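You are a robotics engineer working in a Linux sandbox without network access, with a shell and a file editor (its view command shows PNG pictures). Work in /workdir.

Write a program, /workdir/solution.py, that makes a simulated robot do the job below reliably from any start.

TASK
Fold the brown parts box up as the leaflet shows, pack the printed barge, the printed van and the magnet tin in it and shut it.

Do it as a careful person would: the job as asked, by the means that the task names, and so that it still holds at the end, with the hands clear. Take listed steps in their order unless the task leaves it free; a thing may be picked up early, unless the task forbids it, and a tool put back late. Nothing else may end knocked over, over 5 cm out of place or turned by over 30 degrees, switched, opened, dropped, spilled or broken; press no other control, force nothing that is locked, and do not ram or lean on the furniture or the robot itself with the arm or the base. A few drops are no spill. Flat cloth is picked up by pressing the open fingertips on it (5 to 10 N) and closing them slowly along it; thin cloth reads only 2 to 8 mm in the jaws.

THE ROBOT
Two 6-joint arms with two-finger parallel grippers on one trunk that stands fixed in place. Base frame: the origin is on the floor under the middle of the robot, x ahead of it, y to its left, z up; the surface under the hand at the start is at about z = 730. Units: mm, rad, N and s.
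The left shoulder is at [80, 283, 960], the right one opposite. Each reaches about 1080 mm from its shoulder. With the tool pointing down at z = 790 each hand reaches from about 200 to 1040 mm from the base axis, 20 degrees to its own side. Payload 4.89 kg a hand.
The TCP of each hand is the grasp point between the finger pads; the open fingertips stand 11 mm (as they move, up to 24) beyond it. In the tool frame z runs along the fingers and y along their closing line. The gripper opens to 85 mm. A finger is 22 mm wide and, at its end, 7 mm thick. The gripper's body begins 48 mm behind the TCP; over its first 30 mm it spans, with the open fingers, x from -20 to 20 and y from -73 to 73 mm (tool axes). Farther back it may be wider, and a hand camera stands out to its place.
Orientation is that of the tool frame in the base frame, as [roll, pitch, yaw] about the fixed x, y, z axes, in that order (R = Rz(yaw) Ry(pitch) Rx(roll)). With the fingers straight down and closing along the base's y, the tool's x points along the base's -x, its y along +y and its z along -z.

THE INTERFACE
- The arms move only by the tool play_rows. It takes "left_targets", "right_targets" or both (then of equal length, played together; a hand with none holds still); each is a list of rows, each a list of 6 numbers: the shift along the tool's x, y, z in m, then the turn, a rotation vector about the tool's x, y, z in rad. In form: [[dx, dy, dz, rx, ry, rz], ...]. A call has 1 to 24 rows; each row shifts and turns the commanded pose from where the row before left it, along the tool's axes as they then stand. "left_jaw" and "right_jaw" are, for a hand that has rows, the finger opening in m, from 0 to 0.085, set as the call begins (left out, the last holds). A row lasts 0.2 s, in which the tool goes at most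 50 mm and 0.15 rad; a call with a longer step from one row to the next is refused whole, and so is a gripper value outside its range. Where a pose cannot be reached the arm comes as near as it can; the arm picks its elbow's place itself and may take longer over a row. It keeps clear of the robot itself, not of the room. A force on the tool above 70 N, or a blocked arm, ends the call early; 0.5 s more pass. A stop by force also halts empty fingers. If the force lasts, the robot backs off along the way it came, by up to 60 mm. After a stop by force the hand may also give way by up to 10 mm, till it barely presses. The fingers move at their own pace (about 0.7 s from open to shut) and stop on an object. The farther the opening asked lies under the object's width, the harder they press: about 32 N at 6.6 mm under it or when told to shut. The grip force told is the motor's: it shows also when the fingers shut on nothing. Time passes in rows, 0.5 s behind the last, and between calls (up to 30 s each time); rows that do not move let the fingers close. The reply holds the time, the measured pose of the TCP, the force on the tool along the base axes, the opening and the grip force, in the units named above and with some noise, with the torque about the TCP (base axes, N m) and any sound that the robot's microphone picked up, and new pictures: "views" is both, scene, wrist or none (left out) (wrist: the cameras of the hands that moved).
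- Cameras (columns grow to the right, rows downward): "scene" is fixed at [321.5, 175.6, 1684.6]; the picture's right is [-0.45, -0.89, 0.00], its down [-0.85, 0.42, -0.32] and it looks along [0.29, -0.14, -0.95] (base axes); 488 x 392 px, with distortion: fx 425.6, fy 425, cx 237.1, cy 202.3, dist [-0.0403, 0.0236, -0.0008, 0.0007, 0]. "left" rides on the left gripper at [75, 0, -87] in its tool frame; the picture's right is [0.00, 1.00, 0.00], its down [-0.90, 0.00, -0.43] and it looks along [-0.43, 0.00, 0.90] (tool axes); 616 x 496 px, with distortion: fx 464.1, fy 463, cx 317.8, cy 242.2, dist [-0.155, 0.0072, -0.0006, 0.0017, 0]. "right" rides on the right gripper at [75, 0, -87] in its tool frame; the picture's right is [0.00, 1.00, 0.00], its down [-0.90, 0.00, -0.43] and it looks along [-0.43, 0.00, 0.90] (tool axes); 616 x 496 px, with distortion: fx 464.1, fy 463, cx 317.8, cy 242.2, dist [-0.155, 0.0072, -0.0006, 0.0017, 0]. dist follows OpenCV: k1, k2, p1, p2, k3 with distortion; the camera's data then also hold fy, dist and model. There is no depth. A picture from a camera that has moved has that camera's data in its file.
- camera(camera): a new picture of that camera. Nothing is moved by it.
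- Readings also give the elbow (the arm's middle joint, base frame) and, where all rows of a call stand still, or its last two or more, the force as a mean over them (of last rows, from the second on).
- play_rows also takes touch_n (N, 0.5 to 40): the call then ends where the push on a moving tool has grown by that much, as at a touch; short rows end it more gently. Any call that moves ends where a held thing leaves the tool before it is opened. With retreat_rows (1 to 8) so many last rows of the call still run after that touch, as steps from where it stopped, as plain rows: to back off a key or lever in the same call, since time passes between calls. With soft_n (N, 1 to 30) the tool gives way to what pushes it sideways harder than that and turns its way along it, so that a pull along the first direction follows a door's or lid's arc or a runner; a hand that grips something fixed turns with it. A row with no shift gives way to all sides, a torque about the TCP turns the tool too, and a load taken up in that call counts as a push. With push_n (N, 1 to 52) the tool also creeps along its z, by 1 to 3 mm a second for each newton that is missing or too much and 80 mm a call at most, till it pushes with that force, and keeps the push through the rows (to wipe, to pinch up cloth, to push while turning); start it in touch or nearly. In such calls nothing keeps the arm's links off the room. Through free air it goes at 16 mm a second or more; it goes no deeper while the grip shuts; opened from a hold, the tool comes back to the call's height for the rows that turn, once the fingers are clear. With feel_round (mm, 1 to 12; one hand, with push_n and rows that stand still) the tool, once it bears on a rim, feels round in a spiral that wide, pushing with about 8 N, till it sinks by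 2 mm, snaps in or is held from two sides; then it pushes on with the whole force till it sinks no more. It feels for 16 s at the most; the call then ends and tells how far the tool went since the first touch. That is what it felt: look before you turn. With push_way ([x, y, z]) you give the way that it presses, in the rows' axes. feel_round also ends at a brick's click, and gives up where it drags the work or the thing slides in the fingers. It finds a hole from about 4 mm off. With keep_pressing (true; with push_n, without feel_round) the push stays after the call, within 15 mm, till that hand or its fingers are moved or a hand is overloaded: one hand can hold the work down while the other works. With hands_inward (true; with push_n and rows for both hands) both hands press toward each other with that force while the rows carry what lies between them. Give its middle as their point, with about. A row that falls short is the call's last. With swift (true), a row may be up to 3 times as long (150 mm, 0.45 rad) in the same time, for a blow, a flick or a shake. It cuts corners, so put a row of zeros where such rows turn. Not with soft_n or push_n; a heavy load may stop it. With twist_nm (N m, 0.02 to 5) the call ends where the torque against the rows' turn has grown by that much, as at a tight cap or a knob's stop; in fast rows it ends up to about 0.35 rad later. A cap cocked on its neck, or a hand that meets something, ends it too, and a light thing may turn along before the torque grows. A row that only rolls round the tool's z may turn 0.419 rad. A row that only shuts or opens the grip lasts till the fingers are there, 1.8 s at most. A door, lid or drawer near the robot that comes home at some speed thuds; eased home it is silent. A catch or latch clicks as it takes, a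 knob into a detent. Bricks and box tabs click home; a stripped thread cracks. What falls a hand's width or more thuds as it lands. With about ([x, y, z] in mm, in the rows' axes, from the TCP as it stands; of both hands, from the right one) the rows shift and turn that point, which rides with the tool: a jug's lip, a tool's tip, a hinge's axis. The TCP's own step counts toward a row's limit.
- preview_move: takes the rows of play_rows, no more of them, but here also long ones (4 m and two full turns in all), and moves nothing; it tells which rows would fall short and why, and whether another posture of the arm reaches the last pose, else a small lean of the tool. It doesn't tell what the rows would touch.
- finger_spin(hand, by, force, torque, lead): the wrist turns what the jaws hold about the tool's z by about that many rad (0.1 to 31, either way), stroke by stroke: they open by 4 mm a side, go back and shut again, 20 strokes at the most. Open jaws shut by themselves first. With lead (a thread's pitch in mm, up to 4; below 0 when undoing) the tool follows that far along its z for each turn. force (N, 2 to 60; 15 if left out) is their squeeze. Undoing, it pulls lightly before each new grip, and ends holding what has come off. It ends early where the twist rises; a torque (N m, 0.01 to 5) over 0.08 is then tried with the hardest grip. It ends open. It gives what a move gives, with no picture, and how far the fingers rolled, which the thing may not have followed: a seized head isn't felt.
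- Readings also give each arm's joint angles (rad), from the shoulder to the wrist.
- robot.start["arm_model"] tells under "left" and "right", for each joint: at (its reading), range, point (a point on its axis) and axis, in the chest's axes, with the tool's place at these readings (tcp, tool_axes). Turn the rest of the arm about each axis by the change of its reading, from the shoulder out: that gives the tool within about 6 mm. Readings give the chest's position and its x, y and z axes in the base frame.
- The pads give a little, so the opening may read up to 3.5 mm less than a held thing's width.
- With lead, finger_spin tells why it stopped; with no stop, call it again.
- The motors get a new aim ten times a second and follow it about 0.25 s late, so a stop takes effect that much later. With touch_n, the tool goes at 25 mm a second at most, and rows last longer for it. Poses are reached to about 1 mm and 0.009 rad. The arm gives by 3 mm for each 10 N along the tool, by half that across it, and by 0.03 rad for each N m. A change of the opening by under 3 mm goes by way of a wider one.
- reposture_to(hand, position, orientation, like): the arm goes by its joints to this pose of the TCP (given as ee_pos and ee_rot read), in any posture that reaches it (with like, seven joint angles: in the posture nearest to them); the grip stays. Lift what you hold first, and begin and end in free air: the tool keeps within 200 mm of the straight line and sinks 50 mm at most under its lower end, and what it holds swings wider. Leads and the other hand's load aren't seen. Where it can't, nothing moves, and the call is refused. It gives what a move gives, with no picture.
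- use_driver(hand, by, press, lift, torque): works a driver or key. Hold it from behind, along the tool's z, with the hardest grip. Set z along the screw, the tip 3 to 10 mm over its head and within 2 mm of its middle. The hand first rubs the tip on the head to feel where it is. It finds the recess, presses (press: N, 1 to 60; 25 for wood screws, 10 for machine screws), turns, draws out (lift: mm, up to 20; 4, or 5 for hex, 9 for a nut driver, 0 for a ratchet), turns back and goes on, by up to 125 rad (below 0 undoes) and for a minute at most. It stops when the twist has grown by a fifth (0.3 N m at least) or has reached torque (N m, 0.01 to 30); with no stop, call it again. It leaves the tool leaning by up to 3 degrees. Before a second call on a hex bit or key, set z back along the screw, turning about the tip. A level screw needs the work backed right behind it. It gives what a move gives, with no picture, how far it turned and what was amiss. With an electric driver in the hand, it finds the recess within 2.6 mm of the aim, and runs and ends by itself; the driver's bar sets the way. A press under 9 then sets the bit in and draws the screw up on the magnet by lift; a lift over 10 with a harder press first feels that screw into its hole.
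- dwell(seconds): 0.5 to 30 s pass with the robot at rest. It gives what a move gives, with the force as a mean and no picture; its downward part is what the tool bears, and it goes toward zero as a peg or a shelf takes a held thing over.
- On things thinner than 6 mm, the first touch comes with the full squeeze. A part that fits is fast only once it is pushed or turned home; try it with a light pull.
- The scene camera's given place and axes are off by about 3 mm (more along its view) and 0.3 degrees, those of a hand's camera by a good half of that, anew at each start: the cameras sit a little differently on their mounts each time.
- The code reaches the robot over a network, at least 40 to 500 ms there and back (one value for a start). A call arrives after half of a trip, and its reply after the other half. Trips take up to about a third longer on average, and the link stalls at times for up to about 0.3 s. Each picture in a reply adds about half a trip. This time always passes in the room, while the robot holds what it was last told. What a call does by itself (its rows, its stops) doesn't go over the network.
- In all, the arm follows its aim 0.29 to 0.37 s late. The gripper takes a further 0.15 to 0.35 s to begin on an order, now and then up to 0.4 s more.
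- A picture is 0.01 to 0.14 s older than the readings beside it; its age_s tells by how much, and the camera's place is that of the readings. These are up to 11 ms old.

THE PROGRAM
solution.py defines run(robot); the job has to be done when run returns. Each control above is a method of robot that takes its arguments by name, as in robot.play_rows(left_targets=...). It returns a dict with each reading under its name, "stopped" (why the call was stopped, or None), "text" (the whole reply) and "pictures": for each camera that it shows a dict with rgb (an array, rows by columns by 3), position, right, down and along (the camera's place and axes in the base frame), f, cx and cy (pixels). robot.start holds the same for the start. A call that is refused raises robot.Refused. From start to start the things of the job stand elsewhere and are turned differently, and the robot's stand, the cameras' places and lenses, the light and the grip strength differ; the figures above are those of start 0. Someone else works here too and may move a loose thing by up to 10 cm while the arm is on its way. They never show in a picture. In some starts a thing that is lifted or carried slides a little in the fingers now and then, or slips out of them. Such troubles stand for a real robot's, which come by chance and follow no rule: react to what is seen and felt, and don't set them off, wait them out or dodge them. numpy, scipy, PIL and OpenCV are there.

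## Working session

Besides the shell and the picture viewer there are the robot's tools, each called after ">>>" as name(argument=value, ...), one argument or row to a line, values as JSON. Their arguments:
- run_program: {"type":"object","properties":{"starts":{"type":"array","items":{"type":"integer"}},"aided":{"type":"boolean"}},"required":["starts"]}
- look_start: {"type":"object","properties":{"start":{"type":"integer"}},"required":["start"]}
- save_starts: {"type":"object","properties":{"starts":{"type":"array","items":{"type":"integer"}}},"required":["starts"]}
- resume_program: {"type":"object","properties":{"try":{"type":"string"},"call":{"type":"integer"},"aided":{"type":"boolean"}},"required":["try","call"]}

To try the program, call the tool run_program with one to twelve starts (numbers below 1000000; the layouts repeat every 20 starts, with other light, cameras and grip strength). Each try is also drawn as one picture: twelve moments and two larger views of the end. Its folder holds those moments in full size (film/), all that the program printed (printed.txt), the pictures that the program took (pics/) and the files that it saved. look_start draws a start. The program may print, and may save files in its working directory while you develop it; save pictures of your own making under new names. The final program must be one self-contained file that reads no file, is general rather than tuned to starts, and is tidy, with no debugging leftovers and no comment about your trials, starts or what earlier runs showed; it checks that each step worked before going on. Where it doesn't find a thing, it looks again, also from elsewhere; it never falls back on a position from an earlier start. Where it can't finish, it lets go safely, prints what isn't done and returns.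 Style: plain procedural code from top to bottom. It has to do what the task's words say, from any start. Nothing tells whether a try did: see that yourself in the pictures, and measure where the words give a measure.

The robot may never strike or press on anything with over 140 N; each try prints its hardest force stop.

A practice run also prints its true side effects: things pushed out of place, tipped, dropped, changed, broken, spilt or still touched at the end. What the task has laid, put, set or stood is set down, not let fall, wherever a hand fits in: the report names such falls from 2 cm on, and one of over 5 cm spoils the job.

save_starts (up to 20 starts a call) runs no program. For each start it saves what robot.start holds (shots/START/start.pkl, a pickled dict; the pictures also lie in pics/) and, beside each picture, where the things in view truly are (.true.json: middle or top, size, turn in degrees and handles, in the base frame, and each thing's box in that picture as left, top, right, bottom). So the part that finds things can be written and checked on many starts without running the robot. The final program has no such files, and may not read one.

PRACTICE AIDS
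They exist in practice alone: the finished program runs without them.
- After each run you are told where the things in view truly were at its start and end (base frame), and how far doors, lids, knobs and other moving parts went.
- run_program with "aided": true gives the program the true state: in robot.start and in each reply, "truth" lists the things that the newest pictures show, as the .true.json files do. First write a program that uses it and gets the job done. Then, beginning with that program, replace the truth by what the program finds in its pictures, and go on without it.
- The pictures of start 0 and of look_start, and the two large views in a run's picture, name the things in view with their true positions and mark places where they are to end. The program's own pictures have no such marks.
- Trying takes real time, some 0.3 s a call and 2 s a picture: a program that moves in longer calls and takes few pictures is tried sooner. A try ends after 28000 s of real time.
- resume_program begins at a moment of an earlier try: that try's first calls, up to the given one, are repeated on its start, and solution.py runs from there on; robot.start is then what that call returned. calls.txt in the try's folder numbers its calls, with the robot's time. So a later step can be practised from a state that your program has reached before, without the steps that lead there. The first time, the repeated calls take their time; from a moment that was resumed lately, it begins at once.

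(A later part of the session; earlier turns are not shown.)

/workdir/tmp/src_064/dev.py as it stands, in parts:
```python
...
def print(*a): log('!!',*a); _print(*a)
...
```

View /workdir/tmp/a.png

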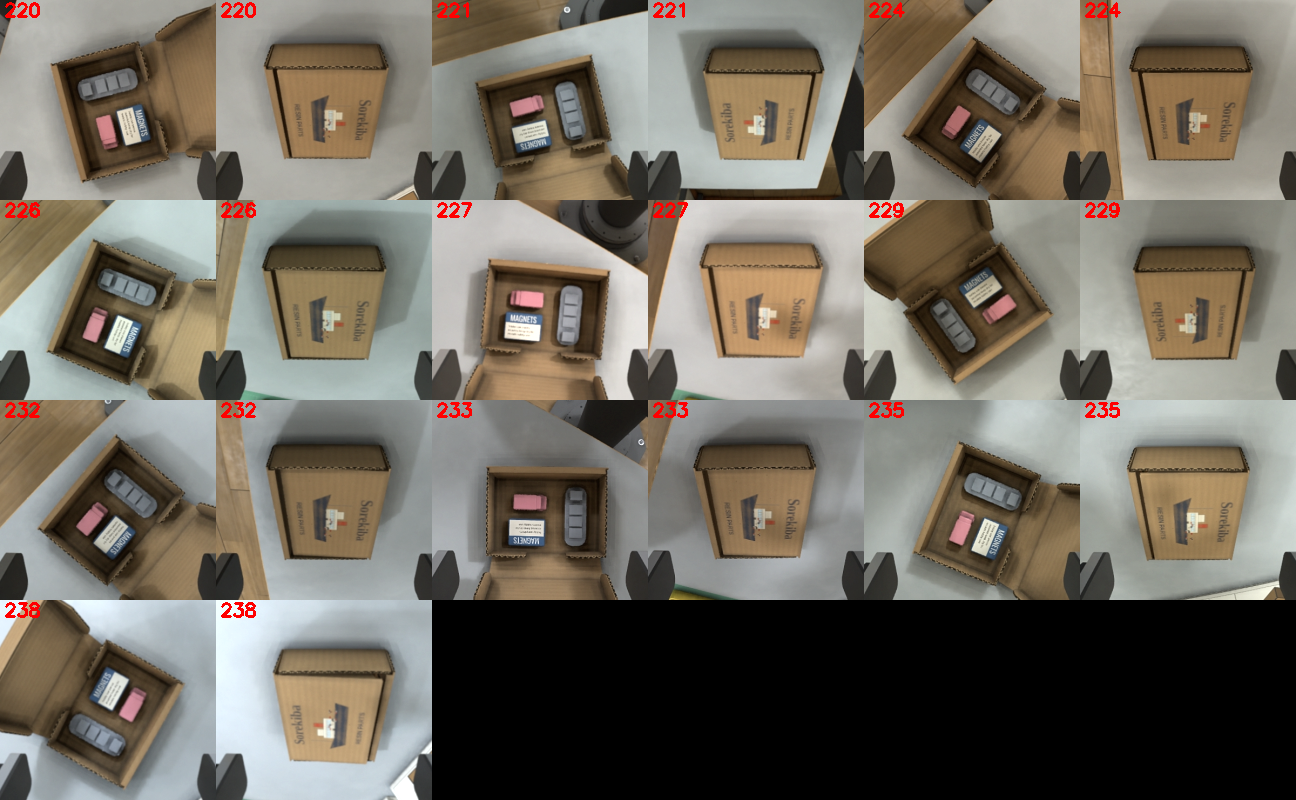

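```bash
cd /workdir; ls runs | tail -14; ls runs/065_start238 runs/065_start238/film; cat runs/065_start238/printed.txt
```

```text
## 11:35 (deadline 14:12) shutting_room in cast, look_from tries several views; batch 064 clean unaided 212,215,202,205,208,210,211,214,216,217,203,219
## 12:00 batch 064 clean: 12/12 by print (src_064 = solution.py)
064_start215
064_start216
064_start217
064_start219
065_start220
065_start221
065_start224
065_start226
065_start227
065_start229
065_start232
065_start233
065_start235
065_start238
runs/065_start238:
calls.txt
film
film.png
pics
printed.txt
solution.py

runs/065_start238/film:
00_0s.png
01_48s.png
02_85s.png
03_141s.png
04_229s.png
05_322s.png
06_507s.png
07_664s.png
08_830s.png
09_1023s.png
10_1199s.png
11_1382s.png
raise_back_wall: the back wall did not stay folded
pack: the tin slipped out of the fingers
The box is folded, packed and shut.
```

```bash
cd /workdir && python3 - <<'E'
import cv2,glob,numpy as np
ims=[]
for s in (238,229):
    d=f'runs/065_start{s}'
    f=[x for x in sorted(glob.glob(d+'/pics/*.png')) if 'scene' not in x]
    print(f[-3:])
    ims.append(np.hstack([cv2.imread(x) for x in f[-2:]]))
cv2.imwrite('tmp/b.png',np.vstack(ims))
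E
```

```text
['runs/065_start238/pics/557_left.png', 'runs/065_start238/pics/567_right.png', 'runs/065_start238/pics/593_left.png']
['runs/065_start229/pics/511_left.png', 'runs/065_start229/pics/520_right.png', 'runs/065_start229/pics/544_left.png']
```

View /workdir/tmp/b.png

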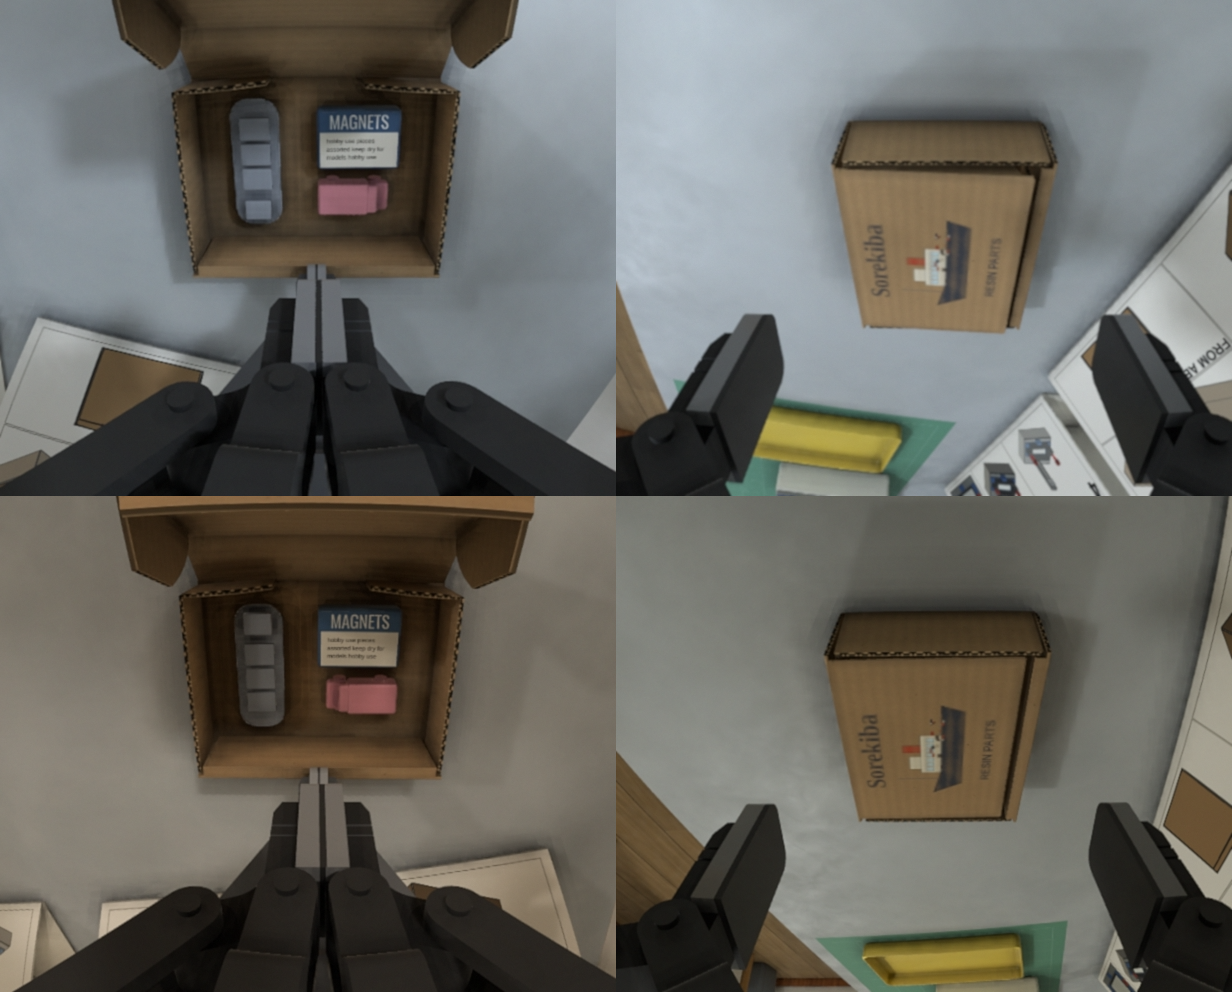

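View /workdir/runs/065_start238/film.png

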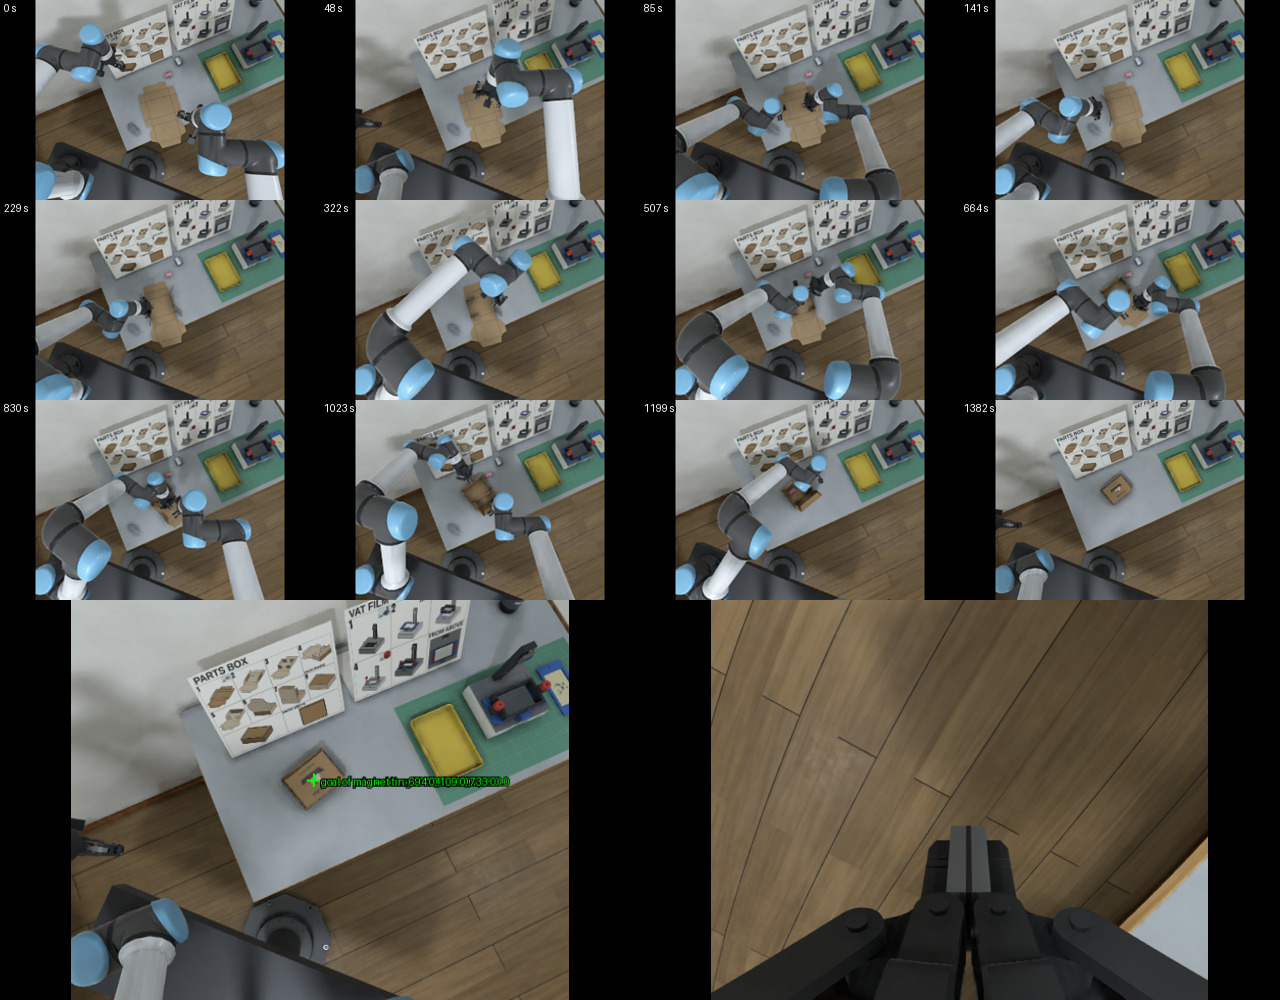

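```bash
cd /workdir && ls tmp | head -120; ls src dev; ls pics | head; grep -n "^def " solution.py | wc -l
```

```text
F.sh
L.sh
a.png
b.png
build.sh
e1.py
e10.py
e11.py
e50.py
e9.py
ed1.py
ed2.py
ends.py
f1.py
f2.py
f3.py
inj.py
inj2.py
lay.py
m0.old
m0.png
m0.txt
m1.old
m1.png
m1.txt
m2.txt
m3.txt
mo.py
mock.out
mock.py
mock.sh
mock4.sh
mock_out.txt
mont.py
o1
o2
off.py
sh1.py
src_038
src_039
src_044
src_045
src_053
src_056
src_057
src_059
src_063
src_064
sub.py
t1.py
t10.py
t11.py
t2.py
t3.py
t4.py
t5.py
t6.py
t7.py
t8.py
t9.py
v1.py
v2.py
v3.py
v4.py
v5.py
v6.py
vis.py
x.py
dev:
all.py
all_t.py
drop.py
drop.sh
drop_t.py
e1.py
e10.py
e2.py
e3.py
e4.py
e5.py
e6.py
e7.py
e8.py
e9.py
f1.py
f2.py
f3.py
f4.py
f5.py
g1.py
g2.py
k1.py
k2.py
lib0.py
r.sh
res.py
s1.py
x1.py

src:
dev.py
p1_base.py
p2_arm.py
p3_vision.py
p4_map.py
p5_paths.py
p6_plan.py
p7_motion.py
p8_steps.py
p9_run.py
176
```

```bash
cd /workdir && wc -l src/*.py && cat src/p9*.py
```

```text
   74 src/dev.py
  150 src/p1_base.py
   87 src/p2_arm.py
  180 src/p3_vision.py
  111 src/p4_map.py
  165 src/p5_paths.py
  165 src/p6_plan.py
  433 src/p7_motion.py
  646 src/p8_steps.py
  100 src/p9_run.py
 2111 total
# ------------------------------------------------------------------------------------- the job

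def start(robot):
    state.robot, state.reading = robot, robot.start
    state.aim = {hand: measured(hand) for hand in HANDS}
    state.zero = {hand: np.zeros(3) for hand in HANDS}
    state.mounts = {name: np.zeros(3) for name in ('scene', *HANDS)}
    state.table, state.lowest, state.box, state.clicks = 730.0, np.inf, None, 0
    state.folds, state.items, state.colours, state.plan = {}, {}, {}, {}
    state.packed, state.unsure, state.shunned = set(), [], []
    state.load = state.carrier = state.pinning = None
    state.scenery = cKDTree(np.zeros((1, 3)))
    size = int(2 * MAP_HALF * CELL)
    state.bare, state.covered, state.leaflets, state.mat = np.zeros((4, size, size), bool)


def let_go(hand):
    """Set down what a hand holds, and take it off the work."""
    if state.load and hand == state.carrier:
        state.load = None
        if opening(hand) > 10:
            move(hand, raised(state.aim[hand], state.table + 18 - state.aim[hand][2, 3]), 4, touch_n=2.5)
    if hand == state.pinning:
        unpin()
    if state.aim[hand][2, 3] < state.table + 170:
        if opening(hand) > 4:
            move(hand, state.aim[hand], rest=4, jaw=min(85, opening(hand) + 14))
        retreat(hand, backed(state.aim[hand], 90), 10)


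def look_again():
    """Find the box, the angles of the unsure creases and the loose items afresh."""
    if state.items:
        park_both()
        scene, folds = take_picture('scene'), state.folds
        see_box(scene)
        state.folds = folds
        at_the_box = note_items(inspect(), ITEMS, state.box, 150, 1.0)
        locate_items([name for name in ITEMS if name not in at_the_box | state.packed], scene)


def persevere(steps, creases, action, *arguments):
    """Make room for these steps and do the action; after trouble, look again and try anew."""
    state.unsure = []
    for attempt in range(1, TRIES + 1):
        try:
            if attempt > 1:
                look_again()
            if steps:
                make_room(steps)
            return action(*arguments)
        except Trouble as trouble:
            print(f'{action.__name__}: {trouble}')
            state.unsure = creases
            for hand in sorted(HANDS, key=lambda hand: hand == state.pinning):
                with suppress(Trouble):
                    let_go(hand)
            if attempt == TRIES:
                raise


def find_everything():
    locate_items(list(ITEMS), survey())


def jobs():
    """The job's parts in order: words, the steps to make room for, the creases at stake, the action."""
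    tray, lid = ['right side', 'left side', 'front'], ['right wing', 'left wing', 'flap', 'lid', 'shut']
    right, left = ([f'{label} {part}' for part in ('side', 'front ear', 'back ear')] for label in SIDES)
    return [
        ('find the box and the items', [], [], find_everything),
        ('fold the right side', tray, right[:1], fold_side, 'right'),
        ('fold the left side', tray, left[:1], fold_side, 'left'),
        ('fold the right ears', tray, right, fold_ears, 'right'),
        ('fold the left ears', tray[1:], left, fold_ears, 'left'),
        ('fold and lock the front wall', tray[2:], list(LOCKED_FRONT), fold_front),
        ('fold the right wing', lid, ['right wing'], fold_wing, 'right'),
        ('fold the left wing', lid[1:], ['left wing'], fold_wing, 'left'),
        ('crease the flap', lid[2:], [], lift_flap),
        ('raise the back wall', lid[3:], ['back wall', 'lid'], raise_back_wall),
        *[(f'pack the {name}', [], [], pack, *list(ITEMS)[:count]) for count, name in enumerate(ITEMS, 1)],
        ('shut the lid', lid[4:], ['back wall', 'lid', 'flap'], shut_lid),
        ('take the hands away', [], [], park_both),
    ]


def run(robot):
    start(robot)
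    left = jobs()
    try:
        while left:
            persevere(*left[0][1:])
            left.pop(0)
    except Trouble:
        for hand in HANDS:
            with suppress(Trouble):
                park(hand)
        print('Not done: ' + ', '.join(job[0] for job in left))
    else:
        print('The box is folded, packed and shut.')
```

```bash
cd /workdir && sed -n 1,345p src/p8_steps.py
```

```text
# ------------------------------------------------------------------------- handling the items

def grips(name, upright):
    """Ways to hold an item, in its own frame: the pose, the width in the jaws, and how awkward it is.

    For packing only the upright grip will do.  Leaning ones reach farther, and they roll no more
    than lets the higher finger catch the item.
    """
    (length, width, _), _, _, lengthwise = ITEMS[name]
    for turn in (0, 90, 180, 270):
        across, other_way = (length, not lengthwise) if turn % 180 else (width, lengthwise)
        if across > 60 or upright and other_way:
            continue
        most = np.degrees(7 / (across + 11))
        for lean, roll in [(0, 0)] if upright else product((0, 12, -12, 24, -24, 34, -34), (0, most, -most)):
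            axes = tool_axes(heading(turn), lean) @ Rotation.from_euler('x', roll, degrees=True).as_matrix()
            height = 3 + 11 * abs(axes[2, 0]) + (across / 2 + 11) * abs(axes[2, 1])
            tip = UP * 10 + axes[:, 2] * (height - 10) / axes[2, 2]
            grip = pose(tip - axes[:, 2] * tip_depth(across), axes)
            yield grip, across, other_way + abs(lean) / 8 + 6 * abs(roll) / most


def in_box(place):
    return bool(np.all(abs(carried(np.linalg.inv(table_frame(state.box)), level(place))[:2]) < (80, 58)))


def item_frame(place):
    return raised(table_frame(place), CARD * in_box(place))


def card_points(lowest, highest=np.inf):
    """Points of the box between these heights."""
    points = box_points(state.folds, 8)
    return carried(table_frame(state.box), points[(lowest < points[:, 2]) & (points[:, 2] < highest)])


def other_items(name):
    return np.concatenate([item_points(other, place) for other, place in state.items.items() if other != name])


def standing_things(without):
    """What a hand that grips or sets down an item must miss: all but the box's low parts."""
    return [state.scenery, cKDTree(np.r_[card_points(30), other_items(without)])]


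def jaws_blocked(grip, width, points):
    """Whether any of these points lies between the jaws or under a finger."""
    x, y, z = carried(np.linalg.inv(grip), points).T
    behind_tip = tip_depth(width) - z
    reach = width / 2 + np.interp(behind_tip, [0, 6, 30, 42], [9, 13, 13, 20])
    return np.any((abs(x) < 12) & (abs(y) < reach) & (behind_tip > 0) & (behind_tip < 45))


def plan_carry(name, origin, goal, upright):
    """The best hand and grip to take an item from one place to another, and the room that they leave."""
    obstacles, solid, options = standing_things(name), np.r_[card_points(6), other_items(name)], []
    for hand, (grip, width, awkward), turn in product(HANDS, grips(name, upright), (0, 180)):
        poses = np.array([item_frame(origin) @ grip, item_frame(goal + (0, 0, turn)) @ grip])
        room = min(clearance(hand, [end, backed(end, rise)], width + spare, obstacles).min()
                   for end, rise, spare in zip(poses, (110, 70), (8 if in_box(origin) else 20, 8)))
        room = min(room, 4 * clearance(hand, poses).min()) - 30 * jaws_blocked(poses[0], width, solid)
        spin = abs(arm_joints(hand, poses).spin).sum()
        options.append((min(room, 5) - awkward - spin / 100 + HANDS[hand] * origin[1] / 300,
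                        SimpleNamespace(room=room, hand=hand, grip=grip, width=width, goal=goal + (0, 0, turn))))
    return max(options, key=lambda option: option[0])[1]


def grip_room(name, place, upright=True):
    return plan_carry(name, place, place, upright).room


def overlap(name, way, points):
    """How deeply an item would run into these points, summed over the places of its way."""
    half = np.array(ITEMS[name][0][:2]) / 2
    gaps = [(abs(carried(np.linalg.inv(table_frame(place)), points)[:, :2]) - half).max(1).min() for place in way]
    return np.maximum(2 - np.array(gaps), 0).sum()


def roomier_place(name):
    """A place near by, with more room for the jaws, to which an item can slide.  Other items may give way."""
    here, card, others, options = state.items[name], card_points(6, 30), other_items(name), []
    for distance, angle in product((12, 24, 36, 54, 84, 120), range(0, 360, 30)):
        way = np.linspace(here, here + level(distance * heading(angle)), distance // 6 + 1)
        footing = on_map(state.room, way)
        worry = (2 * overlap(name, way, card) + overlap(name, way, others) / 3
                 + np.maximum(min(footing[0], 16) - footing, 0).sum())
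        options.append((min(grip_room(name, way[-1]), 6) - distance / 12 - worry, way[-1]))
    return max(options, key=lambda option: option[0])[1]


def draw_free(name):
    """Draw an item out from where it cannot be gripped, with shut fingers that press lightly on its top."""
    here, goal, obstacles = state.items[name], roomier_place(name), standing_things(name)
    shift, options = level(goal - here), []
    for hand, turn, lean in product(HANDS, range(0, 360, 30), (0, 15, 30)):
        top = item_frame(here) @ holding(UP * ITEMS[name][0][2], heading(turn), lean)
        room = clearance(hand, [top, backed(top, 70), shifted(top, shift)], 0, obstacles).min()
        options.append((min(room, 3) - lean / 10 - abs(arm_joints(hand, top[None]).spin[0]) / 100, hand, top))
    _, hand, top = max(options, key=lambda option: option[0])
    park(OTHER[hand])
    travel(hand, backed(top, 70), jaw=0)
    if move(hand, backed(top, -8), 3, touch_n=2):
        nudge(hand, -UP, 1)
        nudge(hand, 1.3 * shift, 3)
    retreat(hand, backed(state.aim[hand], 70))
    state.items[name] = goal
    inspect(focus=(0, 0))


def loosen(name):
    """See to it that the jaws have room round an item."""
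    for _ in range(4):
        if grip_room(name, state.items[name], in_box(state.items[name])) < -12:
            draw_free(name)


def pick(name, goal):
    """Look at an item closely and grip it; return the plan for carrying it to its goal."""
    for _ in range(4):
        expected = state.items[name]
        carry = plan_carry(name, expected, goal, in_box(goal))
        if carry.room < -12:
            raise Trouble(f'the {name} cannot be gripped where it lies')
        hand, width = carry.hand, carry.width
        park(OTHER[hand])
        travel(hand, backed(item_frame(expected) @ carry.grip, 110), jaw=85)
        if not note_items(take_picture(hand), [name], expected, 170, 1.0, 0.5):
            raise Trouble(f'the {name} is not where it was seen')
        place = state.items[name]
        place[2] = expected[2] + wrapped(place[2] - expected[2], 180)
        if near(place, expected, 15, 20):
            break
    grip = item_frame(place) @ carry.grip
    glide(hand, backed(grip, 60), 20, jaw=width + (12 if in_box(place) else 22))
    if move(hand, grip, 5, touch_n=5):
        nudge(hand, UP)
        if state.aim[hand][2, 3] > grip[2, 3] + 7:
            withdraw(hand)
            raise Trouble(f'the fingers landed on something beside the {name}')
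    move(hand, state.aim[hand], rest=5, jaw=0)
    if not 10 < opening(hand) < width + 5:
        move(hand, state.aim[hand], rest=4, jaw=min(85, width + 22))
        withdraw(hand)
        raise Trouble(f'the fingers missed the {name}')
    state.load, state.carrier = name, hand
    state.packed.discard(name)
    glide(hand, raised(backed(state.aim[hand], 30), 36), 10)
    return carry


def set_down(name, carry, goal):
    """Carry the held item over to a place and lower it; let go if it touches down where it should."""
    hand, target = carry.hand, item_frame(goal) @ carry.grip
    travel(hand, raised(target, 64))
    if opening(hand) < 10:
        raise Trouble(f'the {name} slipped out of the fingers')
    touched = move(hand, raised(target, -7), 4, touch_n=2.5)
    if not touched or state.aim[hand][2, 3] > target[2, 3] + 12:
        retreat(hand, raised(target, 64), 10)
        raise Trouble(f'the {name} found no footing')
    state.load, state.items[name] = None, goal
    move(hand, state.aim[hand], rest=4, jaw=opening(hand) + 9)
    retreat(hand, raised(state.aim[hand], 80), 10)


def shift_item(name, goal):
    """Move an item to a place; if it cannot be set down there, put it back and shun that place."""
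    carry = pick(name, goal)
    try:
        set_down(name, carry, carry.goal)
    except Trouble:
        if state.load and opening(carry.hand) > 10:
            state.shunned.append(goal[:2])
            set_down(name, carry, state.items[name])
        raise


def free_spot(name, zone, to_pack=False):
    """The nearest roomy and handy place for an item outside the zone that the box needs."""
    here = state.items[name]
    spots = here[:2] + np.mgrid[-600:601:15, -600:601:15].reshape(2, -1).T
    others = cKDTree([place[:2] for other, place in state.items.items() if other != name] + state.shunned)
    card = cKDTree(carried(table_frame(state.box), box_points(state.folds))[:, :2])
    room = np.min([zone.query(spots)[0] - 25, card.query(spots)[0] - 25, others.query(spots)[0] - 45,
                   on_map(state.room, spots)], axis=0) - ITEMS[name][0][0] / 2
    cost = np.linalg.norm(spots - here[:2], axis=1) + 8 * np.maximum(30 - room, 0)
    for index in sorted(np.flatnonzero(room > 0), key=cost.__getitem__):
        place = np.array([*spots[index], here[2]])
        if grip_room(name, place) > 4 and (not to_pack or handy(name, place)):
            return place
    raise Trouble(f'there is no room to put the {name} aside')


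def slide_box(place):
    """Slide the box over the table under light pressure.  It lags, so the fingers go a little farther."""
    change = place - state.box
    beyond = place + change * min(0.6, 20 / np.linalg.norm(change * (1, 1, 2.5)))
    goal = beyond if slide_holds(beyond) else place
    holds = slide_holds(goal)
    park_both()
    for hand, hold in holds.items():
        travel(hand, raised(placed(hold), 70), jaw=0)
    for hand, hold in holds.items():
        touched = move(hand, raised(placed(hold), -10), 4, touch_n=2)
        if not touched or state.aim[hand][2, 3] > placed(hold)[2, 3] + 8:
            raise Trouble('the box is not where it was seen')
    frames = slide_frames(goal)
    pressed = {hand: raised(np.linalg.inv(frames[0]) @ state.aim[hand], -2.5) for hand in holds}
    play({hand: frames @ pressed[hand] for hand in holds}, 8)
    move_box(place)
    play({hand: [raised(state.aim[hand], 70)] for hand in holds}, 12)
    inspect()


def tow_box(place):
    """Grip the front wall and draw the box over the table by it."""
    hand, grip = tow_grip(place)
    park(OTHER[hand])
    travel(hand, raised(placed(grip), 70), jaw=40)
    if move(hand, placed(grip), 5, touch_n=6):
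        raise Trouble('the jaws do not go over the front wall')
    move(hand, state.aim[hand], rest=5, jaw=0)
    move(hand, slide_frames(place) @ grip, 8, rest=2)
    move_box(place)
    move(hand, state.aim[hand], rest=4, jaw=36)
    withdraw(hand)
    inspect()


def near(place, other, distance, angle):
    return np.linalg.norm(place[:2] - other[:2]) < distance and abs(wrapped(place[2] - other[2])) < angle


def make_room(names):
    """Move items aside and slide the box, as far as these steps need it."""
    for _ in range(12):
        settled = names[0] in state.plan and near(state.box, state.plan[names[0]], 7, 3)
        place = state.box if settled else best_place(names)
        state.plan = dict.fromkeys(names, state.plan[names[0]] if settled else place)
        zone = keep_out(names, place)
        hindering = [name for name, spot in state.items.items() if not in_box(spot) and in_the_way(zone, name, spot)]
        for name in hindering:
            loosen(name)
            shift_item(name, free_spot(name, zone))
        if np.any(place != state.box):
            (tow_box if must_tow() else slide_box)(place)
        elif hindering:
            inspect()
        else:
            return
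    raise Trouble('the box does not stay where it is put')


# ------------------------------------------------------------------------------------- folding

def begin(name, focus, push=25):
    """Pin the box for a step, and let the working hand see exactly where it lies."""
    roles, expected = cast(name, state.box), state.box
    if roles.room < -6:
        raise Trouble('there is no room to work')
    park(roles.worker)
    pin(roles.holder, placed(roles.hold), push)
    out = bearing(STEPS[name].out)
    views = [placed(pose(level(focus + further * heading(out), height), tool_axes(heading(out + turn))))
             for turns in ((0, 30, -30, 60, -60), (90, -90))
             for height, further, turn in product((230, 170, 120), (0, 35, 70, -35), turns)]
    for _ in range(3):
        if see_box(look_from(roles.worker, views)):
            break
        views = [view for view in views if np.linalg.norm(apart(state.aim[roles.worker], view)[0]) > 50]
    else:
        raise Trouble('the box is not to be seen')
    if not near(state.box, expected, 12, 6):
        raise Trouble('the box is not where it was seen')
    return roles


def end(roles):
    withdraw(roles.worker, 70)
    unpin()
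    retreat(roles.holder, backed(state.aim[roles.holder], 70))


def push_and_lift(hand, edge, out, length, top, push):
    """From the table, press a panel's edge toward its crease and swing it up by friction."""
    outward = box_way(level(out))
    felt = 0
    for _ in range(4):
        move(hand, edge, 2, rest=3)
        felt = force(hand, level(out))
        if felt > push - 2:
            break
        edge = shifted(edge, -outward * min(3, (push - felt) / 2.5))
    else:
        return False
    radius = length + 1 - felt / 2.5
    path = []
    for angle in (2, 4, 7, *range(10, top + 1, 5)):
        reach, rise = radius * heading(angle) - (0.5 + np.radians(angle)) * heading(angle + 90)
        path.append(shifted(edge, outward * (reach - radius) + UP * (rise + 1)))
    move(hand, path, rest=2)
    return True


def touch_down(hand):
    """Lower shut fingers to the table or to flat card, and return the height of their TCP there."""
    if not move(hand, raised(state.aim[hand], state.table + 20 - state.aim[hand][2, 3]), 1, touch_n=2):
        strike_from_map(state.aim[hand][:3, 3])
        raise Trouble('the fingers found no table')
    state.lowest = min(state.lowest, state.aim[hand][2, 3])
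    return state.aim[hand][2, 3]


def touch_beside(hand, crease, out, length):
    """Set shut fingers on the table just beyond a flat panel's edge.  If they land on it, it lies farther out."""
    for _ in range(3):
        glide(hand, placed(fingers(crease, out, (length + 6, 7))), 15)
        height = touch_down(hand)
        if height < state.lowest + CARD / 2:
            return height
        nudge(hand, UP * 7)
        move_box(state.box + box_way(level(out) * 7))
    raise Trouble('the box is not where it was seen')


def lift_edge(hand, crease, out, length, top=60, push=12):
    """Raise a flat panel by its edge, so that it stays standing off the table.

    That has worked if the edge still bears on the fingers at the top, or if they pass under it.
    """
    travel(hand, placed(fingers(crease, out, (length + 6, 67))), jaw=0)
    for attempt in range(3):
        table = touch_beside(hand, crease, out, length)
        edge = placed(fingers(crease, out, (length - 2, 0)))
        edge[2, 3] = table - 1 - 0.4 * attempt
        nudge(hand, UP * (edge[2, 3] - table))
        if push_and_lift(hand, edge, out, length, top, push + 2 * attempt):
            lifted = np.hypot(force(hand, level(out)), force(hand, UP)) > 1.8
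        else:
            lifted = measured(hand)[2, 3] < table + 0.8
        nudge(hand, box_way(level(out) * 6 + UP * 6), 2)
        nudge(hand, box_way(level(out) * (length / 2 + 8)), 10)
        if lifted:
            return
    raise Trouble('the edge would not come up')
```

```bash
cd /workdir && sed -n 345,646p src/p8_steps.py
```

```text
    raise Trouble('the edge would not come up')


def fold_over(hand, path, seconds):
    """Fold a panel well past square and hold it there, so that it springs back to about square."""
    path = placed(path)
    glide(hand, raised(path[0], 20))
    move(hand, path, 6, rest=3)
    wait(seconds)
    move(hand, path[:5:-1], 10)
    withdraw(hand)


def fold_side(label):
    """Fold a side up unless it stands.  On its way past square its ears meet the card and bend outward."""
    name, side = f'{label} side', SIDES[label]
    crease, out = (81.5 * side, 0), (side, 0)
    if state.folds.get(name, 0) < 70:
        roles = begin(name, (90 * side, 40))
        lift_edge(roles.worker, crease, out, WALL)
        fold_over(roles.worker, sweep_path(crease, out, WALL, 160), 8)
        state.folds.update({name: 91, f'{label} front ear': -30, f'{label} back ear': -30})
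        end(roles)
        confirm([name], (0, 10))


def fold_ears(label):
    """Fold both ears of a side in; that pushes the side back, so set it upright again."""
    name, side = f'{label} side', SIDES[label]
    ears = [f'{label} front ear', f'{label} back ear']
    fold_side(label)
    roles = begin(name, (90 * side, 40))
    hand = roles.worker
    for ear, way in zip(ears, (-1, 1)):
        path = placed(ear_path(side, way))
        travel(hand, raised(path[0], 55))
        move(hand, path, 15, rest=3)
        move(hand, path[:14:-1], 15)
        withdraw(hand, 55)
        state.folds[ear] = 89
    path = placed(sweep_path((81.5 * side, 0), (side, 0), WALL, 100)[5:])
    travel(hand, raised(path[0], 10))
    move(hand, path, 5, touch_n=6)
    move(hand, path[3], 10)
    state.folds[name] = 91
    end(roles)
    confirm([name, *ears], (0, 10))


def box_felt(hand, expected):
    """Set the box's place right lengthwise, by where the fingers that bear on its front have come to lie."""
    forward = box_way(level(FRONT))
    move_box(state.box + forward * (apart(placed(expected), measured(hand))[0] @ forward))


def roll_front(hand):
    """Fold the flat front over the ears, push its inner wall hard against them, and drag that down.

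    The fingers end standing on the floor, where they keep the inner wall from springing back.
    """
    lift_edge(hand, (0, -111), FRONT, 45, top=70)
    path = placed(inner_wall_path())
    travel(hand, raised(path[0], 20))
    state.folds.update(SPRUNG_FRONT)
    move(hand, path[:-6], 7)
    move(hand, path[-6:], 4)
    reach = -19
    while True:
        move(hand, placed(at_inner_wall((reach, 11))), 3, rest=3)
        push = force(hand, level(BACK))
        if push > 29:
            break
        reach += min(6, (40 - push) / 4)
        if reach > 28 or reach > 0 and push < 3:
            raise Trouble('the inner wall does not bear on the fingers')
    move(hand, placed(np.array([at_inner_wall((reach, -6)), at_inner_wall((reach - 6, -6))])), 2, rest=3)
    push = force(hand, level(BACK))
    if push > 8:
        nudge(hand, box_way(level(BACK)) * push / 8, 1, rest=2)


def gather_front(hand, way):
    """Close the jaws on a front that is creased and half up: one finger raises it, the other folds it in."""
    wide = [placed(astride_tab(way, (reach, 20), 45, 80)) for reach in (46, 16, -14)]
    travel(hand, backed(wide[0], 50), jaw=80)
    move(hand, wide[:2], 6)
    if move(hand, wide[2], 2, touch_n=6):
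        box_felt(hand, astride_tab(way, (0, 20), 45, 80))
    for point, lean, width in GATHER_FRONT:
        move(hand, placed(astride_tab(way, point, lean, width)), 5, rest=2, jaw=width)
        if opening(hand) > width + 8:
            raise Trouble('the inner wall jams')
    move(hand, placed(astride_tab(way)), rest=8, jaw=0)


def leave_inner_wall(hand):
    """Ease the fingers off the floor and away from the inner wall, so that its tabs pass over their slots."""
    here = measured(hand)
    move(hand, [raised(here, 2), shifted(here, box_way((0, 4, 3)))], 1, rest=2)
    nudge(hand, box_way((0, 10, 4)), 3)
    withdraw(hand, 70)


def press_wall_top(hand, way):
    """Press on the top of the front wall, with the first hold that has room and a free way to it."""
    options = []
    for hold, room in zip(placed(wall_top_holds(way)), wall_top_room(hand, way, table_frame(state.box))):
        margin = best_route(hand, approach(hold)).margin if room > -15 else room
        options.append((min(room - 3, margin + 3, 0), hold))
        if options[-1][0] == 0:
            break
    pin(hand, max(options, key=lambda option: option[0])[1], 45)
    wait(2)


def pinch_tabs(hand):
    """Pinch the inner wall against the front wall, lightly and hard by turns, till both tabs click home."""
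    for width in (14, 0, 15, 10.5) * 4:
        if state.clicks < 2:
            move(hand, state.aim[hand], rest=6, jaw=width)
    move(hand, state.aim[hand], rest=4, jaw=opening(hand) + 14)


def fold_front():
    """Fold the front wall up and its inner wall over, and press on their top till the tabs are home."""
    standing = state.folds.get('front wall', 0)
    if standing > 82:
        state.folds.update(LOCKED_FRONT)
        return
    creased = standing > 35
    if creased:
        make_room(['half-raised front'])
    roles = begin('half-raised front' if creased else 'front', (0, -100), 45)
    hand, way, state.clicks = roles.worker, roles.way, 0
    if creased:
        gather_front(hand, way)
    else:
        roll_front(hand)
    state.folds.update(LOCKED_FRONT)
    unpin()
    withdraw(roles.holder, 50)
    box_felt(hand, astride_tab(way) if creased else at_inner_wall((-8, 2)))
    press_wall_top(roles.holder, way)
    if not creased:
        leave_inner_wall(hand)
        if state.clicks < 2:
            travel(hand, raised(placed(astride_tab(way)), 70), jaw=36)
            if move(hand, placed(astride_tab(way)), 5, touch_n=8):
                raise Trouble('the jaws do not go over the front wall')
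    if opening(hand) > 4:
        pinch_tabs(hand)
    end(roles)
    confirm(['front wall'], (0, 10), slack=7 if state.clicks < 2 else 22)


def fold_wing(label):
    """Fold a wing in while the lid still lies on the table, which backs it."""
    name, side = f'{label} wing', SIDES[label]
    crease, out = (77 * side, 176), (side, 0)
    roles = begin(name, (90 * side, 120))
    lift_edge(roles.worker, crease, out, 37.5)
    fold_over(roles.worker, sweep_path(crease, out, 37.5, 170, depth=9), 2)
    state.folds[name] = 96
    end(roles)
    confirm([name], (0, 110))


def lift_flap():
    """Start the flap's crease.  It has to stay springy, for it holds the shut lid by its pressure."""
    roles = begin('flap', (0, 190))
    lift_edge(roles.worker, (0, 219.6), BACK, 37.4, top=65)
    state.folds['flap'] = 30
    end(roles)
    inspect(focus=(0, 110))


def raise_back_wall():
    """Fold the flap up, lift the lid by its root, and fold the back wall up against the ears."""
    if not state.folds['flap']:
        make_room(['flap', 'lid', 'shut'])
        lift_flap()
    roles = begin('lid', (0, 150))
    hand = roles.worker
    if state.folds.get('back wall', 0) + state.folds.get('lid', 0) < 15:
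        path = placed(sweep_path((0, 219.6), BACK, 37.4, 84, lean=0))
        travel(hand, raised(path[0], 50))
        glide(hand, raised(path[0], 5), 10)
        move(hand, path, 5, rest=4)
        if state.folds['flap'] < 51 and force(hand, level(BACK)) < 1.1:
            state.folds['flap'] = 0
            raise Trouble('the flap does not bear on the fingers')
        state.folds['flap'] = 51
        move(hand, placed(at_back((165.5, 8), 0)), 4, rest=2)
        edge = placed(at_back((158.6, 0), 0))
        edge[2, 3] = touch_down(hand) + 0.5
        if not push_and_lift(hand, edge, BACK, LID, 60, 8):
            raise Trouble('the lid would not come up')
        nudge(hand, box_way((0, 75, 0)), 10)
        state.folds['lid'] = 28
    path = placed(RAISE_BACK_WALL)
    travel(hand, backed(path[0], 30))
    state.folds.update({'back wall': 47, 'lid': 27})
    move(hand, path, 7, rest=2)
    wait(4)
    move(hand, placed(LEAVE_BACK_WALL), 10)
    retreat(hand, backed(state.aim[hand], 70))
    unpin()
    withdraw(roles.holder, 60)
    confirm(['back wall'], (0, 0))


# ------------------------------------------------------------------------ packing and shutting

def clear_of_the_walls(name, place):
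    """Whether an item lies in the box and leaves room for the wings and the flap to come down."""
    points = carried(np.linalg.inv(table_frame(state.box)), item_points(name, place))
    return abs(points[:, 0]).max() < 74 and -48 < points[:, 1].min() and points[:, 1].max() < 60


def place_in_box(name, box):
    _, middle, angle, _ = ITEMS[name]
    return np.array([*carried(table_frame(box), level(middle))[:2], box[2] + angle])


def packing_reach(box):
    """How well the arms reach the items' places while the box lies here."""
    return min(max(clearance(hand, table_frame(place_in_box(name, box)) @ grip)[0]
                   for hand, (grip, _, _) in product(HANDS, grips(name, True))) for name in ITEMS)


def handy(name, place):
    """Whether one hand can take an item from this place straight into the box."""
    return grip_room(name, place) > 0 and plan_carry(name, place, place_in_box(name, state.box), True).room > -12


def takes_the_place(other, name):
    """Whether another item lies in this one's place in the box, or where the jaws have to go there."""
    place, (grip, width, _) = place_in_box(name, state.box), next(grips(name, True))
    points = item_points(other, state.items[other])
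    return overlap(name, [place], points) > 1 or jaws_blocked(item_frame(place) @ grip, width, points)


def put_aside(name):
    loosen(name)
    shift_item(name, free_spot(name, keep_out(['lid'], state.box), to_pack=True))


def pack_next(name):
    """Put an item in the box; or first move aside what takes its place, or itself if it is hard to get at."""
    hindering = [other for other in ITEMS if other != name and takes_the_place(other, name)]
    if hindering:
        put_aside(hindering[-1])
    elif not in_box(state.items[name]) and not handy(name, state.items[name]):
        put_aside(name)
    else:
        loosen(name)
        shift_item(name, place_in_box(name, state.box))
        state.packed.add(name)


def pack(*names):
    """Put these items in the box in their order, and see that they lie there."""
    for _ in range(8):
        waiting = [name for name in names if name not in state.packed]
        if waiting:
            pack_next(waiting[0])
    seen = note_items(inspect(focus=(0, 0)), names, state.box, 150, 1.0, 0.5)
    state.packed &= {name for name in seen if clear_of_the_walls(name, state.items[name])}
    astray = [name for name in names if name not in state.packed]
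    if astray:
        raise Trouble(f'the {astray[0]} is not in its place')


def shut_lid():
    """Bring the lid over, tuck its flap in behind the front wall, and press it home."""
    roles = begin('shut', (0, 20))
    back, front = roles.worker, roles.holder
    path = placed(BRING_LID)
    travel(back, backed(path[0], 60))
    glide(back, path[0], 10)
    move(back, path, 5, rest=2)
    if np.linalg.norm(state.reading[back + '_force'] - state.zero[back]) > 12:
        raise Trouble('the wings do not go in')
    state.folds.update({'back wall': 88, 'lid': 60})
    unpin()
    glide(front, backed(state.aim[front], 25), 10)
    glide(front, placed(TUCK_FLAP[0]), 10)
    move(front, placed(TUCK_FLAP), 4, rest=2)
    move(back, placed(LOWER_LID), 4, rest=2)
    play({back: placed(SINK_FLAP), front: placed(YIELD_TO_LID)}, 1.5)
    glide(front, placed(LEAVE_FLAP), 10)
    move(back, placed(PRESS_LID), 4, rest=2)
    wait(3)
    state.folds.update({'back wall': 90, 'lid': 91, 'flap': 88})
    state.unsure = []
    nudge(back, UP * 15, 4)
    withdraw(back)
    if not lid_is_down():
        state.folds.update({'back wall': 47, 'lid': 27, 'flap': 51})
        raise Trouble('the lid did not stay shut')
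```

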